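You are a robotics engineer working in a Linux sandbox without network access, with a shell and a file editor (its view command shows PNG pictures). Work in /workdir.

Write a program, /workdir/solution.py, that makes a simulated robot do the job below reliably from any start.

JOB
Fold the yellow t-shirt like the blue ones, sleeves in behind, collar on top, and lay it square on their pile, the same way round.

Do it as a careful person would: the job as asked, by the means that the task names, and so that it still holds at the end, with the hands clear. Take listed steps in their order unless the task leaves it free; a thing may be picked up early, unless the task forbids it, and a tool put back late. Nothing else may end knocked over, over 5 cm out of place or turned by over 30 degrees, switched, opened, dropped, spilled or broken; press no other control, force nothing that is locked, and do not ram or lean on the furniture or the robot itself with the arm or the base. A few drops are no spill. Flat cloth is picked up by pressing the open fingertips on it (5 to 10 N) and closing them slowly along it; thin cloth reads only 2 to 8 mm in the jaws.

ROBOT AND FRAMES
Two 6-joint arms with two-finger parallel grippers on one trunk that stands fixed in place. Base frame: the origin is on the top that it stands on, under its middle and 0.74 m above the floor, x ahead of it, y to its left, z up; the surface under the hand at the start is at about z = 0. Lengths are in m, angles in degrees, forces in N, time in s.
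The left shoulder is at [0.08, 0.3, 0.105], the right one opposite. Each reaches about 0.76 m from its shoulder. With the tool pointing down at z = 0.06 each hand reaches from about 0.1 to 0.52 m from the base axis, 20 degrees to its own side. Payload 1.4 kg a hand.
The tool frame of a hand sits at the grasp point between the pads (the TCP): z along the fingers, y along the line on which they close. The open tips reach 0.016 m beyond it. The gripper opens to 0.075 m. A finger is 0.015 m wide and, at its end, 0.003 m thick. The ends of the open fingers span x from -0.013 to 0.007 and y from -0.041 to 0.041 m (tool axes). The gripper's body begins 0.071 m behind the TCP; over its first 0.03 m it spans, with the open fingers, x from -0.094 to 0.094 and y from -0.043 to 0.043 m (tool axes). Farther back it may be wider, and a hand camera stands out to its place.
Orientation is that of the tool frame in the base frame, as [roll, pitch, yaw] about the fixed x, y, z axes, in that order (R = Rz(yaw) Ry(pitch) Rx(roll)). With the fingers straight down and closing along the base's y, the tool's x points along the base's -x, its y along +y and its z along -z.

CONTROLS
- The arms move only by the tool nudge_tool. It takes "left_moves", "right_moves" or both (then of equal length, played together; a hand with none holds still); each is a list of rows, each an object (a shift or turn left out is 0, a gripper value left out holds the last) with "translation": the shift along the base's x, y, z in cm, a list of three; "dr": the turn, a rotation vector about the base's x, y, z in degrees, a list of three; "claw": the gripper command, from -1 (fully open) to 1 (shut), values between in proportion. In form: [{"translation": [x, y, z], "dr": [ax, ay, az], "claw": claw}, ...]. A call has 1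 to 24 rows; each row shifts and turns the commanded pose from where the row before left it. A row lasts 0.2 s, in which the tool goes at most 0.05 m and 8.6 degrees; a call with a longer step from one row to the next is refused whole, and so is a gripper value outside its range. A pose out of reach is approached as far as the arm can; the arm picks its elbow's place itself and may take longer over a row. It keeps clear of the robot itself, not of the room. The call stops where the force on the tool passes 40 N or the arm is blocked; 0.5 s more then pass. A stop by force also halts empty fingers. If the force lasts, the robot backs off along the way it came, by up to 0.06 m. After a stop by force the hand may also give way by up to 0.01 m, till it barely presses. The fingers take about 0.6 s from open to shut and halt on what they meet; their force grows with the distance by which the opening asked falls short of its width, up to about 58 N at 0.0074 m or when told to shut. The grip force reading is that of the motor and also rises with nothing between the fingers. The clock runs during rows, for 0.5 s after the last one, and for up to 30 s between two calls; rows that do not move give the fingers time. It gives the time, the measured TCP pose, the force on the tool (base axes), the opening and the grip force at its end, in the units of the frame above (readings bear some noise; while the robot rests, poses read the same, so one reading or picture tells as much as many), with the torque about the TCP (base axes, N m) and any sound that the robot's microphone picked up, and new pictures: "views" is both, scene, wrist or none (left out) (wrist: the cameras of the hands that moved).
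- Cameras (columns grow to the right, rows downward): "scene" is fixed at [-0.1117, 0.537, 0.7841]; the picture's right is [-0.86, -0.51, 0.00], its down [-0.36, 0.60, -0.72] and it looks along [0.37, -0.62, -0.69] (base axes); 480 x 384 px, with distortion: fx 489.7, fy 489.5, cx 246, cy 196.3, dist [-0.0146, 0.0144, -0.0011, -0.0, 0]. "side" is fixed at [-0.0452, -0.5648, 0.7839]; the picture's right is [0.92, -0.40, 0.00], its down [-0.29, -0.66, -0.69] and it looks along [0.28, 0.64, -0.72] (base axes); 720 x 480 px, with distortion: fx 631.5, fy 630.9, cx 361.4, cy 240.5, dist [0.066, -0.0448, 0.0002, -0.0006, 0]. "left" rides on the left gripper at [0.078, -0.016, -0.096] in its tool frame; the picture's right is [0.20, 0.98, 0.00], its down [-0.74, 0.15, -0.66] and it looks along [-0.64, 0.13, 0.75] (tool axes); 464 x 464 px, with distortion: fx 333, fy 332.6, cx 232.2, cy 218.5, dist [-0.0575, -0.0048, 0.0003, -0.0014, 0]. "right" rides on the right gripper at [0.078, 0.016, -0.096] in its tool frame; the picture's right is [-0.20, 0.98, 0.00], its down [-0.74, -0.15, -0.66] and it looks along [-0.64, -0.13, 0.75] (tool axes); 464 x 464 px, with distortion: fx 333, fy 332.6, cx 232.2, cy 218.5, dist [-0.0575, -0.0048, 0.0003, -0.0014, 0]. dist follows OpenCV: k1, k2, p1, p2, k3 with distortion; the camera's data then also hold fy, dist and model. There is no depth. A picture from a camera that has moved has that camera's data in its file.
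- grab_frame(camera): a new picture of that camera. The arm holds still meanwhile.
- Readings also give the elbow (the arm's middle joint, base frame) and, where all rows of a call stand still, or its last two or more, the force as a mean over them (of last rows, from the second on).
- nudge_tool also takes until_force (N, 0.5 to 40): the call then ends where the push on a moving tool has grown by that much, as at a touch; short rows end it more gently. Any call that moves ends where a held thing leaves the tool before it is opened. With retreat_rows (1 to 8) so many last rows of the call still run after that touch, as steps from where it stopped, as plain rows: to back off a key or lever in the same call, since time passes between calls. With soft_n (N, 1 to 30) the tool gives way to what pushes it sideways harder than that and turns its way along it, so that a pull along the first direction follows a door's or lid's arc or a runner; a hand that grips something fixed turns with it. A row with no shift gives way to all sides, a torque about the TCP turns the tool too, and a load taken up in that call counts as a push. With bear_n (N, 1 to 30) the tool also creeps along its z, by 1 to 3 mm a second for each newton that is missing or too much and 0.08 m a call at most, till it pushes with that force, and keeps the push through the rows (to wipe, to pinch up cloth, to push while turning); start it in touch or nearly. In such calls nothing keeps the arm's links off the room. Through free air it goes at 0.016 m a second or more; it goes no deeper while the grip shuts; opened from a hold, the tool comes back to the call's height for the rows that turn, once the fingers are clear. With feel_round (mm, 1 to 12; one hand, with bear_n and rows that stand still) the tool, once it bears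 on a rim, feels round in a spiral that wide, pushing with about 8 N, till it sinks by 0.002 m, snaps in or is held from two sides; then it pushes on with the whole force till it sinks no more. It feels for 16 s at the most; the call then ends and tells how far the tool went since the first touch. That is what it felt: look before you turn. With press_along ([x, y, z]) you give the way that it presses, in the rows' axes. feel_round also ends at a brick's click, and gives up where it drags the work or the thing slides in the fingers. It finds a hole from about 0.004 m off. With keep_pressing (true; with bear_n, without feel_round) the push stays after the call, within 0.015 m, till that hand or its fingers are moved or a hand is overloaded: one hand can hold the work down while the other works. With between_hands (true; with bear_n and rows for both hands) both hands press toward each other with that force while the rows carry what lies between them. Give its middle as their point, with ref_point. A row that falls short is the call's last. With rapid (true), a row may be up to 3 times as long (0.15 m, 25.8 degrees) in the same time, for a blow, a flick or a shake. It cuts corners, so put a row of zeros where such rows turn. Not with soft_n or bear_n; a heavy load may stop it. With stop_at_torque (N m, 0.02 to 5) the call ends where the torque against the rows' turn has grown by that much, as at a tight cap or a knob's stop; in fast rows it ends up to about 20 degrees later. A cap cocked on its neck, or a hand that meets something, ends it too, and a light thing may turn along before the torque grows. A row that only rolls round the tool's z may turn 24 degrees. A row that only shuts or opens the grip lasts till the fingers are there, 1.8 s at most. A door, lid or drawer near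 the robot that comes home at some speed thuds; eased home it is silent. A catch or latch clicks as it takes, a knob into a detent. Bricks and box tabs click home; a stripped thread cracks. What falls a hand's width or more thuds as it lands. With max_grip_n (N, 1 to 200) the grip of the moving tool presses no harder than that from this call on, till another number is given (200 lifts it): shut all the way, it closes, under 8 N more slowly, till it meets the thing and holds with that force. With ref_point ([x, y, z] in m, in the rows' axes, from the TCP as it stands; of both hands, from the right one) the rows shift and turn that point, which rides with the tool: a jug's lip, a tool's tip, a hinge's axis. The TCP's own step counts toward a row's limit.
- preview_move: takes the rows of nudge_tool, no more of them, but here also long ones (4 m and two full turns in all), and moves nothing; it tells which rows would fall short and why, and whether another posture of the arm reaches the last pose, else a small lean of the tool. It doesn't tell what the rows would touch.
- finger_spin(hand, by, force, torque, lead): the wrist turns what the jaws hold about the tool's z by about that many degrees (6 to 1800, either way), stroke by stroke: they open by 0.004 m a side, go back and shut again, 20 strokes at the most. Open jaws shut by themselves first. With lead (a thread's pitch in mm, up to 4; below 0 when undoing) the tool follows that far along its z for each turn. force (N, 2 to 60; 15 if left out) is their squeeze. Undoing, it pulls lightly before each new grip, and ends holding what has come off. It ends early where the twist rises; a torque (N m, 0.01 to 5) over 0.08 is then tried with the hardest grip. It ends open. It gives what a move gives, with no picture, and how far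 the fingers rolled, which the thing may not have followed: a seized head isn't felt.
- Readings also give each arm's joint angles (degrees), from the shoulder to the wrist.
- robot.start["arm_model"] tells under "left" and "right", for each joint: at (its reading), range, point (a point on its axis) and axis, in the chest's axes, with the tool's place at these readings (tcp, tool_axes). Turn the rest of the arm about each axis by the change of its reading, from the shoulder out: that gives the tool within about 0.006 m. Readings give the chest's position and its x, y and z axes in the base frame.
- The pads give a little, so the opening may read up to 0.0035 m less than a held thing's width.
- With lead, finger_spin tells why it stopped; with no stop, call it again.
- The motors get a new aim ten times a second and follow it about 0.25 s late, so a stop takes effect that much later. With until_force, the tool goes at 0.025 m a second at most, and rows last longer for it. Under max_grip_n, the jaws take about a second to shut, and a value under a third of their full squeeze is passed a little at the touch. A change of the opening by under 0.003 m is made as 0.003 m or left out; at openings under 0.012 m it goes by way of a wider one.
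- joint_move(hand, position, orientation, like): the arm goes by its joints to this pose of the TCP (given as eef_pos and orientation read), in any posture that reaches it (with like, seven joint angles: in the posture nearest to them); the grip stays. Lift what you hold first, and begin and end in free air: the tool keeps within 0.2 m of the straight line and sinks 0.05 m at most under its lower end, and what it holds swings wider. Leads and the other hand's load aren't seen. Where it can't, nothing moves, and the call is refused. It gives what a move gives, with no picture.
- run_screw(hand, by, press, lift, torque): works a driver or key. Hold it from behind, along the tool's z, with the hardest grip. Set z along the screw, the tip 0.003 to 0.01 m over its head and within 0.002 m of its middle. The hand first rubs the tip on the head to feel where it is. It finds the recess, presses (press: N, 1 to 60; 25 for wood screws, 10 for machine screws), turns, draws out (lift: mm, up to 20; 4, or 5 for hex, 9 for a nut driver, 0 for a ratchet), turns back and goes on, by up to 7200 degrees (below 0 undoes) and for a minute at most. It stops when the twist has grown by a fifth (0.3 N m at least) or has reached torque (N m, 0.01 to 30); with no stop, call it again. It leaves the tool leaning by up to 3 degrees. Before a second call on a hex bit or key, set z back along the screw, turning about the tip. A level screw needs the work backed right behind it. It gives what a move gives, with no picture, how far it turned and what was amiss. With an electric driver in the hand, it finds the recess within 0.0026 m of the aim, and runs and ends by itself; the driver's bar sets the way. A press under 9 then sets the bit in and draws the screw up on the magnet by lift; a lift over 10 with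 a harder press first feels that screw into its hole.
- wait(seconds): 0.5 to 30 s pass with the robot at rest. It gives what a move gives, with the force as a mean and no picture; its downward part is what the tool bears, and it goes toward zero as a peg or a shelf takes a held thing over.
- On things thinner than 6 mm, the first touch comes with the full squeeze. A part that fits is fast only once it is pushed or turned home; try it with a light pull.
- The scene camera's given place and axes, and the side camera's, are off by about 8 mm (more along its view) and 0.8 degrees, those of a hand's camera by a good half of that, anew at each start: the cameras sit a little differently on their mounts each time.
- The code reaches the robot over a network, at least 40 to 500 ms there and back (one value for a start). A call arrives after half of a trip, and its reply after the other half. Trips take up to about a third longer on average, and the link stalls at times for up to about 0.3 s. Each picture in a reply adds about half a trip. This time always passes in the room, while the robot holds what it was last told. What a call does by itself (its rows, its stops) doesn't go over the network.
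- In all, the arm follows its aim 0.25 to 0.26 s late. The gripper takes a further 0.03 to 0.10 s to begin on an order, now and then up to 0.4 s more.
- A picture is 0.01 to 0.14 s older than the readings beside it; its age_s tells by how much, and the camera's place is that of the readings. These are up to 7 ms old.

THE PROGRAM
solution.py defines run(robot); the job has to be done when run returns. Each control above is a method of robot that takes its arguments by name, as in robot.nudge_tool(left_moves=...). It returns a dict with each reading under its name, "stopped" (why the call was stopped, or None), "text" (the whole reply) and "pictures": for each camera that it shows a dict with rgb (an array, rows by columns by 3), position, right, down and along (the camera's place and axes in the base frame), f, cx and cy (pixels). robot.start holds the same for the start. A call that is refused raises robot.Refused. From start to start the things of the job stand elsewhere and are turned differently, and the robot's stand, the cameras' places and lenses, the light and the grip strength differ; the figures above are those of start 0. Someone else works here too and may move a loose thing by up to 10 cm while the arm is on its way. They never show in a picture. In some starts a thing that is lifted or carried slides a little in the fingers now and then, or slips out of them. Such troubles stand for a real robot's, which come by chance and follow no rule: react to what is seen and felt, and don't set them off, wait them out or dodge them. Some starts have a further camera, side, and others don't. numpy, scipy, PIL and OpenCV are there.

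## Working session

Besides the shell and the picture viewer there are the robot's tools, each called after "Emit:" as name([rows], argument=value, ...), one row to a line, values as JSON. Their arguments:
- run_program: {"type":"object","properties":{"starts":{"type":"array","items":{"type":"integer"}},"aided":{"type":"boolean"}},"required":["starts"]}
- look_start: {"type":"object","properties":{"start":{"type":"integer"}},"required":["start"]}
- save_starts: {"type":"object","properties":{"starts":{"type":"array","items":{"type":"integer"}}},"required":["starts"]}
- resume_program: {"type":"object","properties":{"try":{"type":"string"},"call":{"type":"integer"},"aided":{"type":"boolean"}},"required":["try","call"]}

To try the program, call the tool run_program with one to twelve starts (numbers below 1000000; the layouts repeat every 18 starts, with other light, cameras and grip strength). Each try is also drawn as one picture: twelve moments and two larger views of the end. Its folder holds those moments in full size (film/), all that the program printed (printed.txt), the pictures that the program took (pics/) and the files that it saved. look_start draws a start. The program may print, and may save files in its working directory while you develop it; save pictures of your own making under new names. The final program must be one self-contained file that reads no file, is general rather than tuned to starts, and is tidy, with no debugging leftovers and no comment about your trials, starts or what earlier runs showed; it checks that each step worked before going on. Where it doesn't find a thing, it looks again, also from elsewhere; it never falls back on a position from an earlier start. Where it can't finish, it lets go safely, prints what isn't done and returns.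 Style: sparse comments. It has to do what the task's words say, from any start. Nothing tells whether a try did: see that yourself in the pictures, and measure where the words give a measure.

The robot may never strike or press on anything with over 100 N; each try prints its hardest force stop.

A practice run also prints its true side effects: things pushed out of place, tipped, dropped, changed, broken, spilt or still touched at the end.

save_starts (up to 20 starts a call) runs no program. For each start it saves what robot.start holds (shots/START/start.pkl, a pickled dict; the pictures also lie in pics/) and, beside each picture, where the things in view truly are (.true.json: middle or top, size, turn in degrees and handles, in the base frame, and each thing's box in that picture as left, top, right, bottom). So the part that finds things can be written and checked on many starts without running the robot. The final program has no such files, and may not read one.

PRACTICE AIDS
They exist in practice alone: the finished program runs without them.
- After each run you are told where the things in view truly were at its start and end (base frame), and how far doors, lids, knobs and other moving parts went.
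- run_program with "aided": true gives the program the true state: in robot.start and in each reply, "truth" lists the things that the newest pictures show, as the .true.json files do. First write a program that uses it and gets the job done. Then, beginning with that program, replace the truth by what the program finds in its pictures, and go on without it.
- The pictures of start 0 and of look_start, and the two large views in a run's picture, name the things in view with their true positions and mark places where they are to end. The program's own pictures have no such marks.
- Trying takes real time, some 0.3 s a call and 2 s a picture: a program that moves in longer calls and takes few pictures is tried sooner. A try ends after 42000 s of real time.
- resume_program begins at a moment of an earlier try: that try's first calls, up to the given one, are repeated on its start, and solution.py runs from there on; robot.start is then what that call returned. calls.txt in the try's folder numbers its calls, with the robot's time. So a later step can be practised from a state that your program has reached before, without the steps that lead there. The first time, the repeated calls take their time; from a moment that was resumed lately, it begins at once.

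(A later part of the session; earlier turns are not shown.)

```bash
cd /workdir && cat src/g_job.py
```

```text
# The job: spread the t-shirt face down, fold in both sides, fold it in half and lay it on the pile.

MOST_MOVES = 90


class Untidy(Exception):
    """The cloth doesn't lie as the next step needs it, so it has to be spread anew."""


def assignments(grasps, *later):
    """The ways to share the grasps among the hands, the easiest first."""
    stations = [([g.held for g in grasps], [g.inward for g in grasps]), *later]
    costs = {hands: sum(holding_cost(hands, *s) for s in stations)
             + sum(dist(g.held, foot(h)[:2]) for h, g in zip(hands, grasps)) for hands in choices(len(grasps))}
    return [{h: grasps[hands.index(h)] for h in HANDS if h in hands}
            for hands in sorted(costs, key=costs.get) if costs[hands] < min(costs.values()) + 20]


def expected_pair(frame, apart, deeper=0.):
    return [Grasp(frame((x, deeper)), frame.v) for x in (-apart / 2, apart / 2)]


def expected_tips(shirt, s):
    return [Grasp(shirt(own), unit(shirt.direction(inward - (.6 * s, 0)))) for own, inward in (POINTS['hem', s], POINTS['cuff', s])]


def side_by_side(pair, costs):
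    """The ways to share a pair of grasps among the hands, the easier first."""
    return [dict(zip(HANDS, pair[::s])) for cost, s in sorted(zip(costs, (1, -1))) if cost < 250]


def sliding_path(grasps, shift, turn, pivot):
    return [{h: (at(pivot + t * shift + rotated(g.pinched - pivot, t * turn), z), rotated(g.inward, t * turn))
             for h, g in grasps.items()} for t, z in zip((.25, .5, .75, 1), (.022, .022, .022, .012))]


class Job:
    def __init__(self, robot):
        self.rig = Rig(robot)
        self.room = self.shape = self.grasps = self.kept = None
        self.place = np.array([.3, 0])
        self.anchors, self.released, self.shunned = [], [], []
        self.moves = self.misses = self.drapes = self.lays = self.repeats = self.pulls = 0

    def observe(self, radius=.28, *heights):
        rig = self.rig
        views = rig.look(dist(GRID, self.place) < radius)
        for _ in range(6):
            shape = Shape(rig, views, *heights)
            if shape.area < .01:
                region = rig.table
            elif len(views) == 2:
                region = shape.depth > -.04
            elif shape.hidden.sum() > 25 and len(views) < 8:
                region = morph(shape.hidden, cv2.MORPH_DILATE, .025)
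            else:
                break
            views += rig.look(region, views)
        else:
            raise Unfinished('the yellow t-shirt was not found')
        if self.follow_pile(views):
            shape = Shape(rig, views, *heights)
        self.shape, self.place = shape, shape.middle
        shape.deeper = .006 * min(self.misses, 2)
        shape.shun(self.shunned)
        note(self, views, shape)

    def follow_pile(self, views):
        """Measures the pile anew if enough of it shows, and looks again if it seems to have been moved."""
        rig = self.rig
        for again in (True, False):
            seen = Pile(views, rig.table, rig.pile)
            astray = (seen.mask & (abs(rig.pile.outside(GRID) - .085) < .05)).sum() * CELL ** 2 > .001
            log('PILE score %.2f' % seen.score, 'astray' * bool(astray), 'moved', rig.pile.frame.own(seen.middle), 'turn %.0f' % np.degrees(wrap(angle(seen.way) - angle(rig.pile.way))))
            if seen.score < .22 and not astray:
                return False
            if not again or seen.apart(rig.pile) < .02:
                break
            views = views + rig.look(np.minimum(seen.outside(GRID), rig.pile.outside(GRID)) < .04, views)
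        rig.pile = seen
        if seen.apart(self.room.pile) > .02:
            self.room = Room(rig)
        return True

    def feasible(self, options, release):
        """The hands, path and postures of the first option that the arms can reach."""
        for grasps, path in options:
            Q = self.rig.plan(grasps, path, release)
            if Q is not None:
                return grasps, path, Q
        return None

    def perform(self, plan, release=SWEEP, pace=.025, turn_back=False):
        """Carries out the plan, if there is one."""
        if plan is None:
            return False
        if self.moves >= MOST_MOVES:
            raise Unfinished('the t-shirt could not be folded neatly and stacked')
        self.grasps, path, Q = plan
        self.moves += 1
        self.kept = self.rig.handle(tuple(self.grasps), Q, release, pace, turn_back)
        if self.kept is None:
            self.misses += 1
            self.shunned += [g.edge for g in self.grasps.values()] * (self.misses > 1)
        else:
            self.misses, self.shunned = 0, []
            self.released = [path[-1][h][0][:2] for h in self.kept]
        return True

    def act(self, options, release=SWEEP, **manner):
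        return self.perform(self.feasible(options, release), release, **manner)

    def leeway(self):
        """A factor on all tolerances, which grows as the moves run out."""
        return 1 + hinge(self.moves / MOST_MOVES - .5)

    def shuns(self, grasps):
        return sum(dist(g.edge, p) < .03 for g in grasps for p in self.shunned)

    # Spreading.

    def laying_path(self, grasps, span, length, frame):
        """Lifts the cloth till it hangs free, then draws it down onto the table."""
        held = [g.held for g in grasps.values()]
        middle, half = np.mean(held, 0), (held[0] - held[-1]) / 2
        turn, jaws, twists = laying_turns(grasps, frame)
        start = frame((0, length + .02))
        top, low = length + .03 + .6 * self.rig.ground(start, .06), .05 + self.rig.ground(middle)
        stops = [(middle + (start - middle) * t ** 1.5, low + (top - low) * min(1, 1.25 * t), t)
                 for t in np.linspace(0, 1, 6)[1:]]
        stops += [(start + (frame((0, .045)) - start) * t, top + (.035 - top) * t, 1) for t in np.linspace(0, 1, 6)[1:]]
        slant, path = -span / 2 * (frame.u @ frame.v) * at(frame.v, 1), []
        for m, z, t in stops:
            arm = at(heading(angle(half) + turn * t) * (dist(half, 0) * (1 - t) + span / 2 * t)) + t * min(z / .15, 1) * slant
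            path.append({h: (at(m, z) + SIDE[h] * arm, rotated(g.inward, twists[h] * t)) for h, g in grasps.items()})
        return path + [{h: (at(frame((SIDE[h] * (span / 2 - .005 * (span > 0)), 0)), .01), jaws[h]) for h in grasps}]

    def lay(self, grasps, span, length, frame):
        """Lays the cloth down in this frame, if the arms can reach."""
        if not self.act([(grasps, self.laying_path(grasps, span, length, frame))], pace=.04):
            return False
        if self.kept and length > .2:
            self.place, self.pulls = frame((0, length / 2)), 0
        if self.kept is not None:
            self.drapes = self.drapes + 1 if len(grasps) == len(self.kept) == 1 else 0
        return True

    def lay_out(self, grasps, span, length):
        """Lays the cloth where both hands can get at its corners."""
        frames = lay_frames()
        cost = self.room.floor(frames, lattice(max(.17, .85 * span), .01, length))
        cost += 1.5 * dist(frames((0, length / 2)), (.27, 0))
        pairs = [[(s * (span / 2 + .02), 0), (s * .115, .275)] for s in (1, -1)] if span else [[(0, 0), (0, length)]]
        for pair in pairs:
            cost += easiest(([frames(p) for p in pair], [None] * 2))
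            cost += sum(self.room.crowding(frames(p), .08) for p in pair) / 4 / len(pairs)
        log('LAY', 'span %.3f cost %.1f' % (span, cost.min()))
        return any(self.lay(hands, span, length, frames[i]) for hands in assignments(grasps)
                   for i in best_frames(frames, cost + laying_cost(frames, hands, span, length), 25))

    def pinching_cost(self, found):
        grasps = [g for g, _, _ in found]
        return easiest(([g.held for g in grasps], [g.inward for g in grasps])) + 10 * self.shuns(grasps) + sum(
            doubt + 30 * self.rig.hazard(g.edge, g.inward) ** 2
            + (2 + 3 * self.lays) * any(dist(g.edge, p) < .06 for p in self.released) for g, _, doubt in found)

    def just_held(self, found):
        return all(any(dist(g.edge, p) < .06 for p in self.released) for g, _, _ in found)

    def hang_by_side(self, lie, insistence):
        """Hangs the t-shirt from one side's hem corner and cuff, and lays it down, face down if it can."""
        sites, plans, slant = self.room.sites, [], heading(np.radians((17, 17, 14.5, 19.5)[self.lays % 4]))
        for s in (1, -1):
            found = [lie.grasp((name, s)) for name in ('hem', 'cuff')]
            again = all(found) and self.just_held(found)
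            if not all(found) or again and self.repeats:
                continue
            (first, hem, _), (second, cuff, _) = found
            span, base = dist(hem, cuff) + .025, self.room.costs - self.room.costs.min() + self.pinching_cost(found) + 15 * again
            for (awkward, grasps), flip in product(zip((0, 12), assignments([first, second])), (1, -1)):
                shirts = Frame(sites.origin, flip * sites.u, sites.v)
                line = unit(cuff - hem) * (1 if grasps['left'] is second else -1)
                frames = Frame(shirts((hem + cuff) / 2), shirts.direction(line), shirts.direction(slant * (-s, 1)))
                cost = base + awkward + laying_cost(frames, grasps, span, .41) + insistence * (flip * lie.face() > 0)
                plans += [(cost[i], grasps, span, frames[i], [(p, shirts[i](p)) for p in (hem, cuff)], again, sites[i], flip)
                          for i in best_frames(frames, cost, 60)]
        for cost, grasps, span, frame, anchors, again, site, flip in sorted(plans, key=lambda plan: plan[0])[:12]:
            log('SIDE LAY cost %.1f span %.3f face' % (cost, span), lie.face(), 'then', flip * lie.face(), *[a[0] for a in anchors], 'site', site(CENTRE), np.degrees(angle(site.v)).round(), 'slant %.1f again %d' % (np.degrees(angle(slant)), again))
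            if cost < 140 and self.lay(grasps, span, .41, frame):
                self.anchors, self.repeats = anchors * (self.kept == HANDS), again * (self.repeats + 1)
                return True
        self.repeats = 0
        return False

    def draw_out(self, lie, flat):
        """Lifts an edge of the outspread t-shirt, pulls it taut and draws the t-shirt a little way by it."""
        plans, shirt, room = [], lie.frame, self.room
        drag, aside, turn = (g.ravel() for g in np.meshgrid(np.arange(.03, .17, .02), (-.3, 0, .3), np.linspace(-1.5, 1.5, 5)))
        for names, out in EDGES:
            found = [lie.grasp(name, .3) for name in names]
            if not all(found):
                continue
            (first, a, _), (second, b, _) = found
            middle, far, span = (a + b) / 2, CENTRE - .12 * out, dist(a, b) + .022
            pulls = drag[:, None] * (shirt.direction(out) + aside[:, None] * shirt.direction(across(out)))
            edges = upright(lie.place(far) + shirt.direction(middle - far) + pulls, rotated(shirt.v, turn * drag))
            shirts = upright(edges(-middle), edges.v)
            gain = sum(np.clip(lie.lack(name), 0, 1.6) ** 2 for name in names) + (1 - lie.size) @ abs(out) / .06
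            base = (np.minimum(*room.folding_costs(shirts)) - room.costs.min()) / (1 if flat else 2)
            base += (30 * self.just_held(found) - 25 * gain) * (not flat)
            base += 1.2 * hinge(room.unevenness(shirts) - room.unevenness(shirt))
            base += sum(room.crowding(edges(t * (b - a)), .03) for t in (-.25, 0, .25))
            base += self.pinching_cost([(g, p, 0) for g, p, _ in found]) + drag * (150 + 200 * abs(aside) + 50 * abs(turn))
            for awkward, grasps in zip((0, 12), assignments([first, second])):
                line = unit(b - a) * (1 if grasps['left'] is second else -1)
                frames = Frame(edges.origin, edges.direction(line), edges.direction(-out))
                cost = base + awkward + laying_cost(frames, grasps, span, .14)
                plans += [(cost[i], grasps, span, frames[i], shirts[i](CENTRE), names, gain, drag[i], aside[i], turn[i]) for i in best_frames(frames, cost, 40)]
        for cost, grasps, span, frame, place, names, *more in sorted(plans, key=lambda plan: plan[0])[:5]:
            log('PULL cost %.1f span %.3f' % (cost, span), names[1], 'gain, drag, aside, turn', np.array(more))
            if cost < (90 if flat else 65 if lie.roughness() < 1.7 else 40) and self.lay(grasps, span, .14, frame):
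                self.place = place
                return True
        return False

    def hang_by_pair(self, lie):
        """Hangs the t-shirt from two known points, such that one side's hem corner and cuff come to lie free."""
        options = []
        for found in combinations([g for g in map(lie.grasp, POINTS) if g], 2):
            (first, a, _), (second, b, _) = found
            normal = across(unit(b - a))
            free = max(min(exposure(POINTS[name, s][0], normal, (a - CENTRE) @ normal) for name in ('hem', 'cuff'))
                       for s in (1, -1))
            cost = self.pinching_cost(found) + 12 * self.just_held(found)
            if dist(a, b) > .22 and free > .012 and cost < 25:
                length = abs((OUTLINE - a) @ normal).max()
                options.append((cost - 100 * min(free, .05), [first, second], min(dist(a, b) + .015, .43), length))
        log('PAIR', len(options))
        return any(self.lay_out(*option[1:]) for option in sorted(options, key=lambda o: o[0])[:2])

    def hang_by_tips(self):
        """The end that hangs lowest is a corner, and what hangs lowest from a corner is the one opposite."""
        shape, released = self.shape, self.released
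        cost = .3 * shape.bluntness + .004 * np.minimum(*(reach_cost(h, shape.rim) for h in HANDS))
        if len(released) == 1:
            ends = [shape.grasp(cost + s * dist(shape.rim, released[0])) for s in (1, -1)]
            length = dist(ends[0].edge, ends[1].edge)
            log('TIPS', 'length %.3f' % length)
            if length > (.35 if self.drapes > 1 else .395) and self.pinching_cost([(g, 0, 0) for g in ends]) < 30:
                if self.lay_out(ends, min(length - .003, .43), .27):
                    return True
            if self.drapes < 3:
                cost = cost - dist(shape.rim, released[0])
            else:
                released, self.drapes = [g.edge for g in ends], 0
        if len(released) == 2:
            aside = abs((shape.rim - released[0]) @ across(unit(released[1] - released[0])))
            cost = cost - aside + sum(hinge(.12 - dist(shape.rim, p)) for p in released)
        cost = cost + 10 * (self.rig.hazard(shape.rim, shape.inward) >= 1)
        for _ in range(6):
            grasp = shape.grasp(cost)
            if cost.min() < 5 and self.lay_out([grasp], 0, .44):
                return True
            cost = cost + (dist(shape.rim, grasp.edge) < .05)
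        return False

    def hang_by_middle(self):
        """Picks the cloth up with both fingers on it, which leaves what lies under it in place."""
        rig, points = self.rig, self.shape.points
        cost = .003 * np.minimum(*(reach_cost(h, points) for h in HANDS)) - lookup(self.shape.depth, points)
        p = points[(cost + hinge(.04 - abs(rig.pile.outside(points)))).argmin()]
        level = rig.ground(p) - .006 * (1 + min(self.misses, 2))
        log('MIDDLE')
        return any(self.lay_out([Grasp(p - .009 * d, d, level, 0)], 0, .4) for d in (across(unit(p)), unit(p)))

    def spread(self):
        """Works on till the t-shirt lies flat and face down where it can be folded."""
        self.lays, self.pulls, roughness = 0, 0, np.inf
        while True:
            lie, self.anchors = Lie(self.shape, self.anchors), []
            log('LIE area %.3f error %.1f flap %.2f wrinkles %.0f rough %.2f size' % (self.shape.area, 1000 * lie.error, lie.flap, 1000 * self.shape.wrinkles, lie.roughness()), lie.size, 'at', lie.frame(CENTRE), np.degrees(angle(lie.frame.v)).round(), 'print', self.shape.print is not None, 'face', lie.face())
            roughness, before = lie.roughness(), roughness
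            flat, known = roughness < self.leeway() + .05 * max(self.lays - 1, 1), lie.known and self.lays < 6
            outspread = lie.face() < 0 and lie.unfolded and self.shape.area > .093 and lie.error < .012
            first = outspread and flat and self.first_side(lie)
            if first:
                return lie, first
            if known and outspread and self.pulls < (5 if roughness < before else 3) and self.draw_out(lie, flat):
                self.pulls += self.kept is not None
            elif known and self.hang_by_side(lie, 80 if roughness < 1.3 else 20 + 15 * self.lays):
                self.lays += self.kept is not None
            elif known and self.hang_by_pair(lie):
                self.lays += self.lays > 0
            elif self.hang_by_tips() or self.hang_by_middle():
                self.lays = min(self.lays, 2)
            else:
                raise Unfinished('the yellow t-shirt is out of reach')
            self.observe()

    # Folding.

    def folding_path(self, grasps, on, normal, height, arch):
        """Takes the grasped points over a line to their mirror images."""
        path = []
        for t in np.linspace(0, 1, 7)[1:]:
            path.append({})
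            for h, g in grasps.items():
                d, goal = (g.held - on) @ normal, mirrored(g.inward, 0, normal)
                jaws = rotated(g.inward, t * wrap(angle(goal) - angle(g.inward), np.pi)) if t < 1 else goal
                z = self.rig.ground(g.held) * (1 - t) + height + arch * d * np.sin(np.pi * t)
                path[-1][h] = at(g.held - t * (2 * d + g.slack) * normal, z), jaws
        return path

    def side_tips(self, shirt, size, s, first=True):
        """Pinches at the hem corner and cuff of one side, as far as they lie beyond the line of its fold."""
        tips = []
        for name, out in (('hem', (s * .85, -.53)), ('cuff', (s * .96, .27))):
            own, inward = POINTS[name, s]
            g = self.shape.grasp_tip(shirt(own * size), shirt.direction(out), .055, -.6 * s * shirt.u)
            g.slack = first * .6 * np.clip(s * (own + BITE * inward - shirt.own(g.held))[0], 0, .03)
            found = shirt.own(g.edge)
            if s * found[0] > FOLD + .02 and dist(found, own * size) < .06 if first else s * found[0] > FOLD + .03:
                tips.append(g)
        return tips

    def side_options(self, shirt, s, tips, second):
        hem, collar = CREASES[second]
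        on, normal = shirt((s * hem, 0)), unit(shirt.direction((s * STRIP, hem - collar)))
        ends = [mirrored(g.held, on, normal) for g in tips], [mirrored(g.inward, 0, normal) for g in tips]
        return ((hands, self.folding_path(hands, on, normal, .011 + .007 * second, .9)) for hands in assignments(tips, ends))

    def towing_options(self, how, pair):
        for grasps in side_by_side(pair(how.towed, PAIR), self.room.towing_costs(how)):
            yield grasps, sliding_path(grasps, -abs(how.shift) * how.towed.v, 0, how.towed.origin)

    def doubling_options(self, how, pair):
        for grasps in side_by_side(pair(how.collar, PAIR, .006), self.room.doubling_costs(how)):
            yield grasps, self.folding_path(grasps, how.collar((0, how.line)), -how.collar.v, .022, .7)

    def halving_plan(self, strip, length, pair):
        """The easiest way to fold the strip in half such that the pile can be reached afterwards, and its first move."""
        ways = [Halving(strip, length, shift) for shift in Halving.SHIFTS]
        for how in sorted(ways, key=self.room.halving_cost)[:6]:
            log('HALVING %.2f cost %.0f' % (how.shift, self.room.halving_cost(how)))
            plan = (self.feasible(self.carrying_options(how.packet, PACKET[1], expected_pair), WITHDRAW)
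                    and self.feasible(self.doubling_options(how, expected_pair if how.shift else pair), WITHDRAW))
            if plan and how.shift:
                plan = self.feasible(self.towing_options(how, pair), WITHDRAW)
            if plan:
                return how, plan
        return None, None

    def first_side(self, lie):
        """The side to fold in first, best the one last held; 0 if the t-shirt can't be folded from where it lies."""
        shirt = lie.frame
        held = min((1, -1), key=lambda s: min((dist(shirt((s * .15, .15)), p) for p in self.released), default=0))
        log('FOLDING COST', np.round(self.room.folding_costs(shirt)), 'held', held, 'best %.0f' % self.room.costs.min())
        for cost, s in sorted((cost + 8 * (s != held), s) for cost, s in zip(self.room.folding_costs(shirt), (1, -1))):
            tips = self.side_tips(shirt, lie.size, s)
            if (cost < self.room.costs.min() + 55 + 15 * self.lays and len(tips) == 2
                    and self.feasible(self.side_options(shirt, s, tips, False), SWEEP)
                    and (self.can_fold(shirt, -s) or self.sliding_plan(shirt, -s, 250, expected_pair)[1])):
                return s
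        self.room.avoid(shirt)
        return 0

    def can_fold(self, shirt, side):
        if side:
            return self.feasible(self.side_options(shirt, side, expected_tips(shirt, side), True), SWEEP)
        return self.halving_plan(shirt, STRIP, expected_pair)[1]

    def sliding_plan(self, shirt, side, limit, pair):
        """A slide after which the next fold can be reached and costs less than the limit, and its move."""
        for cost, how in sorted(self.room.slides(shirt, side), key=lambda option: option[0])[:6]:
            if cost < limit:
                log('SLIDE cost %.0f limit %.0f side %d by %d' % (cost, limit, side, how.s), shirt.own(shirt.origin + how.shift), 'turn %.2f' % how.turn)
                grasps = pair(side_edge(shirt, how.s), HOLDS)
                ends = [how.goal(shirt.own(g.held)) for g in grasps], [how.goal.u] * 2
                plan = self.feasible(((hands, sliding_path(hands, how.shift, how.turn, shirt(CENTRE)))
                                      for hands in assignments(grasps, ends)), WITHDRAW)
                if plan and self.can_fold(how.goal, side):
                    return how, plan
        return None, None

    def slide(self, shirt, side, limit):
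        """Draws the t-shirt to where the next fold is easier. Gives its new frame, or None."""
        how, plan = self.sliding_plan(shirt, side, limit, self.shape.grasp_pair)
        if not self.perform(plan, WITHDRAW, turn_back=True):
            return None
        log('SLID')
        shirt = how.goal if self.kept == HANDS else shirt
        self.place = shirt(CENTRE)
        return shirt

    def follow(self, shirt, kept):
        """The t-shirt's frame, shifted so that a part of its rim that wasn't handled lies on the rim again."""
        frames, moved = nearby(shirt(CENTRE), shirt.v, .04, .15)
        misfit = np.mean([np.log1p((lookup(self.shape.depth, frames(p - CENTRE)) / .006) ** 2) for p in kept], 0)
        best = (misfit + 4 * moved).argmin()
        log('FOLLOW', shirt.own(frames.origin[best]) - CENTRE, 'turn %.2f misfit %.2f' % (frames.v[best] @ shirt.u, misfit[best]))
        if misfit[best] > 1.2:
            raise Untidy('the t-shirt has shifted')
        return centred(frames.origin[best], frames.v[best])

    def fold_side(self, shirt, size, s, second):
        folds = 0
        for tries in range(7):
            tips, rim = self.side_tips(shirt, size, s, not folds), shirt.own(self.shape.rim[::5])
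            if folds and not tips:
                return shirt
            log('FOLD SIDE', s, [shirt.own(g.edge) for g in tips])
            plan = self.feasible(self.side_options(shirt, s, tips, second), SWEEP) if 0 < folds < 4 or len(tips) == 2 and not folds else None
            slid = second and not folds and self.slide(shirt, s, (self.room.next_cost(shirt, s) if plan else 250) - 25 * tries)
            if not slid:
                if not self.perform(plan):
                    break
                folds, rim = folds + (self.kept is not None), rim[s * rim[:, 0] < .05]
            self.observe(.26, .008)
            shirt = self.follow(slid or shirt, rim)
        raise Untidy('a side is not folded in')

    def fold_in_half(self, way):
        for tries in range(7):
            box = Box(self.shape, way)
            log('BOX', box.size, 'filled %.2f jut %.3f crooked %.3f wrinkles %.0f' % (box.filled, box.jut, box.crooked, 1000 * self.shape.wrinkles), 'rough %.2f' % box.unevenness())
            if box.size[1] < .3:
                return Box(self.shape, -box.way)
            if box.unevenness() > self.leeway():
                break
            how, plan = self.halving_plan(box.frame, box.size[1], self.shape.grasp_pair)
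            slid = self.slide(box.frame, 0, self.room.halving_cost(how) - 25 * tries if plan else 250)
            if not slid:
                if not self.perform(plan, WITHDRAW, turn_back=True):
                    break
                log('TOW' if how.shift else 'HALF')
                if self.kept:
                    self.place = box.middle + how.shift * box.way if how.shift else how.packet((0, PACKET[1] / 2))
            way = (slid or box.frame).v
            self.observe(.18, .014)
        raise Untidy('the t-shirt is not folded in half')

    def fold(self, lie, first):
        shirt = self.fold_side(lie.frame, lie.size, first, False)
        shirt = self.fold_side(shirt, lie.size, -first, True)
        return self.fold_in_half(shirt.v)

    # Stacking.

    def carrying_path(self, grasps, end, target, length):
        """Peels the folded edge up till the cloth hangs free, then draws it down onto the pile."""
        held = np.array([g.pinched for g in grasps.values()])
        ends = np.array([target(end.own(p)) for p in held])
        turn, middle, last = swing(held[0] - held[1], ends[0] - ends[1]), held.mean(0), ends.mean(0)
        top, hang = Pile.HEIGHT, length - .011 - end.own(middle)[1]
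        lifted, start, high = middle + .8 * hang * end.v, last + (hang + .035) * target.v, top + hang + .035
        stops = [(middle + (lifted - middle) * t ** 1.3, .02 + (high - .02) * t, 0) for t in (.25, .5, .75, 1)]
        stops += [(lifted + (start - lifted) * t, high, t) for t in (.2, .4, .6, .8, .96, 1)]
        stops += [(last + (v + .005) * target.v, top + v, 1) for v in np.linspace(hang + .02, .045, 4)]
        path = [{h: (at(m + rotated(p - middle, turn * t), z), rotated(end.v, turn * t)) for h, p in zip(grasps, held)}
                for m, z, t in stops]
        return path + [{h: (at(p, top + .018), target.v) for h, p in zip(grasps, ends)}]

    def carrying_options(self, packet, length, pair):
        target = self.rig.pile.berth(length - .004)
        for (cost, s), apart in product(sorted(zip(self.room.carrying_costs(packet), (1, -1))), (.008, .002)):
            grasps = dict(zip(HANDS, pair(packet, PAIR + apart)[::s]))
            log('BY fold', s, 'cost %.0f' % cost)
            if cost < 250:
                yield grasps, self.carrying_path(grasps, packet, target, length)

    def carry(self, box):
        """Takes the folded cloth to the pile, if it is neat."""
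        rig = self.rig
        for _ in range(5):
            report(self, box)
            if box.roughness(PACKET - (.016, 0)) > 1.6 * self.leeway():
                break
            region = rig.pile.outside(GRID) < .05
            views = rig.look(region)
            self.follow_pile(views + rig.look(region, views))
            log('CARRY')
            if not self.act(self.carrying_options(box.frame, box.size[1], self.shape.grasp_pair), WITHDRAW, turn_back=True):
                break
            if self.kept == HANDS:
                return
            self.observe(.16, .014)
            box = Box(self.shape, box.way)
        raise Untidy('the folded t-shirt was not brought to the pile')

    def inspect(self):
        """Checks that the cloth lies neatly and square on the pile."""
        self.place = self.rig.pile.middle
        self.observe(.15, .01, .066)
        pile = self.rig.pile
        box = Box(self.shape, pile.way)
        turn = abs(wrap(angle(box.way) - angle(pile.way)))
        edges = abs(pile.frame.own(box.middle)) + abs(box.size * (1 + .5 * turn) - PACKET) / 2
        faults = (edges.max() / .022, turn / .17, pile.outside(self.shape.rim).max() / .022, box.roughness(PACKET),
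                  box.collar_fault())
        report(self, box, 'mis %.2f' % max(faults), np.round(faults, 2))
        if max(faults) > self.leeway():
            raise Untidy('the folded t-shirt does not lie neatly on the pile')

    def work(self):
        shape = Shape(self.rig, self.rig.survey())
        self.room, self.place = Room(self.rig), shape.middle if shape.area else self.place
        self.observe(.2)
        while True:
            try:
                self.carry(self.fold(*self.spread()))
                return self.inspect()
            except Untidy as why:
                log('UNTIDY', why)
                self.moves += 1
                if self.moves > MOST_MOVES - 10:
                    raise Unfinished(why)
                self.released, self.drapes = [], 0
                self.observe(.22)
```

```bash
cd /workdir && cat src/d_rig.py
```

```text
# The robot. Postures are kept as true joint angles; the calibrated errors are taken off when commanding.

OPEN, READY, SHUT = -1., -.2, 1.
BITE = .025
# Ways of letting go: the fingers' lean, their opening, and how far they then move out and up.
SWEEP, WITHDRAW = (0, READY, .04, .002), (.55, .25, .035, .02)


class Grasp:
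    """A pinch at the cloth's edge, with one finger outside it and one on it. Given a level, it presses no deeper."""

    def __init__(self, edge, inward, level=None, creep=.005):
        self.edge, self.inward, self.level, self.slack = edge, inward, level, 0.
        self.opened, self.pinched, self.held = (edge + t * inward for t in (.009, .009 + creep, BITE))


def rows_between(Q):
    """Shifts and turns of both hands from each posture to the next."""
    poses = [forward(h, Q[:, 6 * i:6 * i + 6]) for i, h in enumerate(HANDS)]
    return (np.array([np.diff(p, axis=0) for p, _, _ in poses]),
            np.array([Rot.from_matrix(R[1:] @ R[:-1].transpose(0, 2, 1)).as_rotvec(degrees=True) for _, R, _ in poses]))


def moves(Q, claws):
    return {h + '_moves': [dict(translation=(100 * d).tolist(), dr=w.tolist(), claw=float(np.clip(c, -1, 1)))
                           for d, w, c in zip(*rows)] for h, *rows in zip(HANDS, *rows_between(Q), np.transpose(claws))}


class Rig:
    def __init__(self, robot):
        self.robot, self.reply = robot, robot.start
        self.errors = {h: np.zeros(15) for h in HANDS}
        self.claws = np.full(2, OPEN)
        self.pile, self.marks, self.adrift, self.margin = None, None, False, MARGIN
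        self.sync()
        self.lookouts = [self.overhead_postures(h) for h in HANDS]

    def offsets(self):
        return np.concatenate([JOINT_DOUBT * self.errors[h][:6] for h in HANDS])

    def readings(self):
        return np.concatenate([np.delete(self.reply[h + '_joint angles'], 2) for h in HANDS])

    def sync(self):
        self.commanded = self.readings()

    def posture(self):
        return self.commanded + self.offsets()

    def shift(self, h):
        return .004 * self.errors[h][6:9]

    def ground(self, p, spread=0.):
        """Height of what lies within `spread` of the places p, with a soft edge."""
        if self.pile is None:
            return 0 * p[..., 0]
        return Pile.HEIGHT * np.clip((spread - self.pile.outside(p)) / (.003 + .6 * spread) + .5, 0, 1)

    def skim(self, p):
        """The place p, raised where open fingers would brush the pile."""
        return at(p, max(p[2], (Pile.HEIGHT + .018) * np.clip((.06 - self.pile.outside(p)) / .012, 0, 1)))

    def hazard(self, edge, inward):
        """From 0 to 1 as the fingers of a pinch come near the pile's side or near other things."""
        room = np.array([self.pile.outside(edge + t * inward) for t in (-.014, .01, .031)])
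        astride = np.minimum(hinge(.036 - room.min(0)), hinge(room.max(0) + .028)) / .012
        return np.maximum(astride.clip(0, 1), lookup(self.clutter, edge))

    def play(self, steps, views='none'):
        """Runs steps of (posture, claws, metres a row, least rows). False if the robot stopped on the way."""
        Q, claws = [self.commanded], [self.claws]
        for goal, grip, pace, count in steps:
            while True:
                part = np.linspace(Q[-1], goal - self.offsets(), count + 1)
                shifts, turns = rows_between(part)
                if dist(shifts, 0).max() <= pace and dist(turns, 0).max() <= 8.5:
                    break
                count += 1
            Q += list(part[1:])
            claws += list(np.linspace(claws[-1], claws[-1] if grip is None else grip, count + 1)[1:])
        for first in range(0, len(Q) - 1, 24):
            last = min(first + 24, len(Q) - 1)
            self.reply = self.robot.nudge_tool(views=views if last == len(Q) - 1 else 'none',
                                               **moves(np.array(Q[first:last + 1]), claws[first + 1:last + 1]))
            self.commanded, self.claws = Q[last], claws[last]
            if self.reply['stopped'] or 'out of reach' in self.reply['text']:
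                return self.falter()
        return True

    def falter(self):
        self.margin, self.adrift = min(self.margin + .003, .021), True
        self.sync()
        return False

    def on_course(self):
        """False if something holds a hand off its aim."""
        log('COURSE', dist(*tips(np.array([self.readings(), self.commanded]))[..., :2]))
        return dist(*tips(np.array([self.readings(), self.commanded]))[..., :2]).max() < .02 or self.falter()

    def route(self, goal, claws=None):
        return [(q, claws, .049, 1) for q in transit(self, self.posture(), goal)]

    def pose_for_pictures(self, goal):
        return self.play(self.route(goal, [OPEN, OPEN]) + [(goal, None, .01, 2)], views='wrist')

    def let_go(self):
        """Opens both hands and lifts them clear."""
        self.play([(self.posture(), [OPEN, OPEN], .02, 1)])
        for wider in (.008, .016, .03):
            q = self.posture()
            keys = {h: np.array([key(at(p, max(p[2], .12)))]) for h, p in zip(HANDS, tips(q))}
            if self.play([(refine(self, q[None], keys, (q, None), wider=wider)[0][0], None, .025, 1)]):
                break

    def reset(self):
        """After a stop the commanded pose is in doubt, so it is set anew."""
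        for i, h in enumerate(HANDS):
            q = self.commanded[6 * i:6 * i + 6]
            p, R, _ = forward(h, q)
            try:
                self.reply = self.robot.joint_move(hand=h, position=p.tolist(), like=np.insert(q, 2, 0).tolist(),
                                                   orientation=Rot.from_matrix(R).as_euler('xyz', True).tolist())
            except self.robot.Refused:
                continue
        self.adrift = False

    def stops(self, h, grasp, path, release):
        """Place, jaw direction, kind of key and lean of one hand, from above its pinch to above its release."""
        z = press = grasp.level
        if z is None:
            z = self.ground(grasp.held)
            press = z - np.clip(.05 * dist(grasp.edge, foot(h)[:2]), .01, .02)
        a, b, (lean, _, out, up) = grasp.opened, grasp.pinched, release
        *way, (last, inward) = [(self.skim(p), jaws) for p, jaws in path]
        away = self.skim(last - at(out * inward, -up))
        pinch = [(at(a, z + .09), LOOSE), (at(a, z + .028), PINCH), (at(a, press + .004), PINCH), (at(b, press), PINCH),
                 (at(b, z + .022), LOOSE)]
        parting = [(last, RELEASE), (last - at(.004 * inward), RELEASE), (away, LOOSE), (away + .09 * UP, LOOSE)]
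        stops = ([(p, grasp.inward, kind) for p, kind in pinch] + [(*stop, LOOSE) for stop in way]
                 + [(p, inward, kind) for p, kind in parting])
        return [(*stop, at(lean * inward) * (i > len(stops) - 6)) for i, stop in enumerate(stops)]

    def plan(self, grasps, path, release):
        """Postures for pinching the cloth, taking it along the path and letting go. None if the arms can't."""
        if any(g.level is None and self.hazard(g.edge, g.inward) >= 1 for g in grasps.values()):
            return None
        stops = {h: self.stops(h, g, [stop[h] for stop in path], release) for h, g in grasps.items()}
        places = np.array([[stop[0] - self.shift(h) for stop in stops[h]] for h in stops])
        close = len(grasps) == 2 and dist(*places[:, 3]) < .18
        towards, weights = close * unit(places[::-1] - places), SIDE_BY_SIDE if close else APART
        places[:, 5:] -= .004 * towards[:, 5:]
        keys = {h: [key(p, jaws, weights[kind], lean + .3 * d - UP)
                    for (_, jaws, kind, lean), p, d in zip(stops[h], places[i], towards[i])] for i, h in enumerate(stops)}
        Q, keys, cost = solve(self, keys, np.arange(5, 4 + len(path)), close)
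        keys = np.array([keys[h] for h in grasps])
        p, R = map(np.array, zip(*(forward(h, q)[:2] for h, q in zip(HANDS, np.split(Q, 2, 1)) if h in grasps)))
        got, wanted, twist = aimed(p, R, keys), keys[..., :3], angle(R[..., 1]) - angle(keys[..., 3:5])
        twist = abs(wrap(twist - twist[:, 3:4]))
        miss, strain = dist(got, wanted).max(0), abs(dist(got[0], got[-1]) - dist(wanted[0], wanted[-1]))[5:-2]
        faults = (miss[[2, 3, -4]].max() / .007, miss.max() / .04, strain.max() / (.012 if close else .025),
                  abs(R[:, 3, 2, 1]).max() / .13, leaning(R[:, 3]).max() / .63, abs(np.diff(Q, axis=0)).max() / 60,
                  1.1 - 100 * clearance(self, between(Q)), twist.max() / 2, close * twist[:, -4].max() / .8)
        log('plan', {h: (g.edge, np.degrees(angle(g.inward)).round().item()) for h, g in grasps.items()}, 'cost %.0f' % cost, 'faults', np.round(faults, 2), 'at', miss.argmax(), 'OK' if max(faults) < 1 else 'NO')
        return Q if max(faults) < 1 else None

    def handle(self, hands, Q, release, pace, turn_back):
        """Carries out a plan. Gives the hands that kept their hold to the end, or None if a pinch caught nothing."""
        ready, shut, opened = ([c if h in hands else OPEN for h in HANDS] for c in (READY, SHUT, release[1]))
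        pinched = (self.play(self.route(Q[0], ready) + [(Q[1], None, .04, 1)]) and self.on_course()
                   and self.play([(Q[2], None, .015, 1), (Q[3], shut, .01, 5), (Q[3] + .05 * (Q[4] - Q[3]), None, .01, 2),
                                  (Q[4], None, .02, 1)]))
        if not pinched or self.holding(hands) != hands:
            log('MISSED')
            self.let_go()
            return None
        way = [(q, None, pace, 1) for q in Q[5:-4]] + [(Q[-4], None, .02, 2)]
        parting = [(Q[-3], opened, .01, 3), (Q[-2], None, .014, 1), (Q[-1], None, .04, 1)]
        if self.play(way):
            self.margin = MARGIN
            if not self.play(parting):
                self.let_go()
            return hands
        log('LOST')
        kept = self.holding(hands)
        done = dist(tips(Q[5:-3]), tips(self.posture())).sum(-1).argmin()
        self.claws = np.where([h in kept for h in HANDS], SHUT, OPEN)
        back = [(q, None, pace, 1) for q in Q[done + 4:3:-1]]
        if not self.play(back if turn_back else way[done + 1:] + parting) or turn_back:
            self.let_go()
        return kept if kept != hands else ()

    def holding(self, hands):
        return tuple(h for h in hands if .0008 < self.reply[h + '_opening'] < .02)

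    def view(self, name):
        if name not in self.reply['pictures']:
            self.reply = self.robot.grab_frame(camera=name)
        view = View(name, self.reply)
        view.eye, view.axes = view.corrected(np.zeros(6), self.errors[name])
        if self.marks:
            register(view, self.marks, self.errors[name])
        return view

    def overhead_postures(self, h):
        """Postures in which the hand's camera looks down from high up, with that camera's place and axes."""
        Q = np.array([(a, b, c, 80, d, e) for a, (b, c), d, e in product(
            range(-50, 61, 10), ((-38, 86), (-26, 82), (-12, 76), (3, 66), (17, 50)), range(42, 139, 8),
            (-108, -75, 75, 108))])
        view = View(h, self.robot.start)
        p0, R0, _ = forward(h, view.joints)
        p, R, joints = forward(h, Q)
        eyes, axes = p + R @ ((view.eye - p0) @ R0), view.axes @ R0 @ R.transpose(0, 2, 1)
        parts = balls(h, p, R, joints)
        good = (eyes[:, 2] > .42) & (axes[:, 2, 2] < -.8) & (gaps_to_body(parts).min(-1) > .03)
        return Q[good], eyes[good], axes[good], parts[good], view

    def best_lookout(self, points, earlier):
        """The pair of overhead postures that adds most to what has been seen of the points."""
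        ranked, now = [], self.posture().reshape(2, 6)
        counts = sum(lookup(v.overhead()[1], points) for v in earlier) + np.zeros(len(points))
        for (Q, eyes, axes, parts, view), q in zip(self.lookouts, now):
            d = at(points) - eyes[:, None]
            X = d @ axes.transpose(0, 2, 1)
            uv = (X[..., :2] / X[..., 2:].clip(.05) * view.lens[0] + view.lens[2:]).astype(int).clip(0, 463)
            free = np.pad(cv2.erode(view.open, np.ones((21, 21), np.uint8))[10:-10, 10:-10], 10)
            shown = free[uv[..., 1], uv[..., 0]] * (-unit(d)[..., 2])
            effort = abs(Q - q).max(-1) / 5000 + sum(hinge(.1 - dist(eyes, v.eye)) for v in earlier)
            top = np.argsort(effort - (shown / (1 + counts)).mean(-1))[:90]
            ranked.append((Q[top], shown[top], parts[top], effort[top]))
        (Qa, a, parts_a, effort_a), (Qb, b, parts_b, effort_b) = ranked
        worth = (1 - np.exp(-1.5 * (counts + a[:, None] + b))).mean(-1) - effort_a[:, None] - effort_b
        worth -= gaps_between(parts_a[:, None], parts_b).min(-1) < .05
        i, j = np.unravel_index(worth.argmax(), worth.shape)
        return np.r_[Qa[i], Qb[j]]

    def look(self, region, earlier=()):
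        """Two pictures from above that show as much as they can of the region."""
        stride = max(1, int(np.sqrt(region.sum() / 500)))
        points = GRID[::stride, ::stride][region[::stride, ::stride]]
        for _ in range(3):
            if self.pose_for_pictures(self.best_lookout(points, earlier)):
                break
        views = [self.view(h) for h in HANDS]
        if self.adrift:
            self.reset()
        return views

    def survey(self):
        """Calibrates the arms and cameras, and finds the table and the pile."""
        views = [View(name, self.robot.start) for name in self.robot.start['pictures']]
        region = (dist(GRID, (.25, 0)) < .45) & (GRID[..., 0] > .06) & (GRID[..., 0] < .62)
        above = self.look(region)
        above += self.look(region, above)
        for y, jaws in ((.17, (1, .3)), (.2, (-.7, 1))):
            keys = {h: [key((.27, y * s, .2), (jaws[0], jaws[1] * s), lean=(0, .35 * s, -1))] for h, s in SIDE.items()}
            self.pose_for_pictures(solve(self, keys)[0][0])
            views += [self.view(h) for h in HANDS]
        self.errors = calibrate(views + above)
        self.marks = [np.concatenate(part) for part in zip(*map(landmarks, above))]
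        self.table = table_top(views + above)
        self.clutter = morph(clutter(views + above), cv2.MORPH_DILATE, .03)
        for tries in range(4):
            pile = Pile(above, self.table)
            log('PILE score %.2f shown %.2f' % (pile.score, pile.shown), pile.middle, pile.way)
            if pile.score > .38 - .05 * tries and pile.shown > .95 - .08 * tries:
                self.pile = pile
                return above
            above += self.look(morph(pile.mask, cv2.MORPH_DILATE, .12) if pile.mask.any() else self.table, above)
        raise Unfinished('the pile of blue t-shirts was not found')
```

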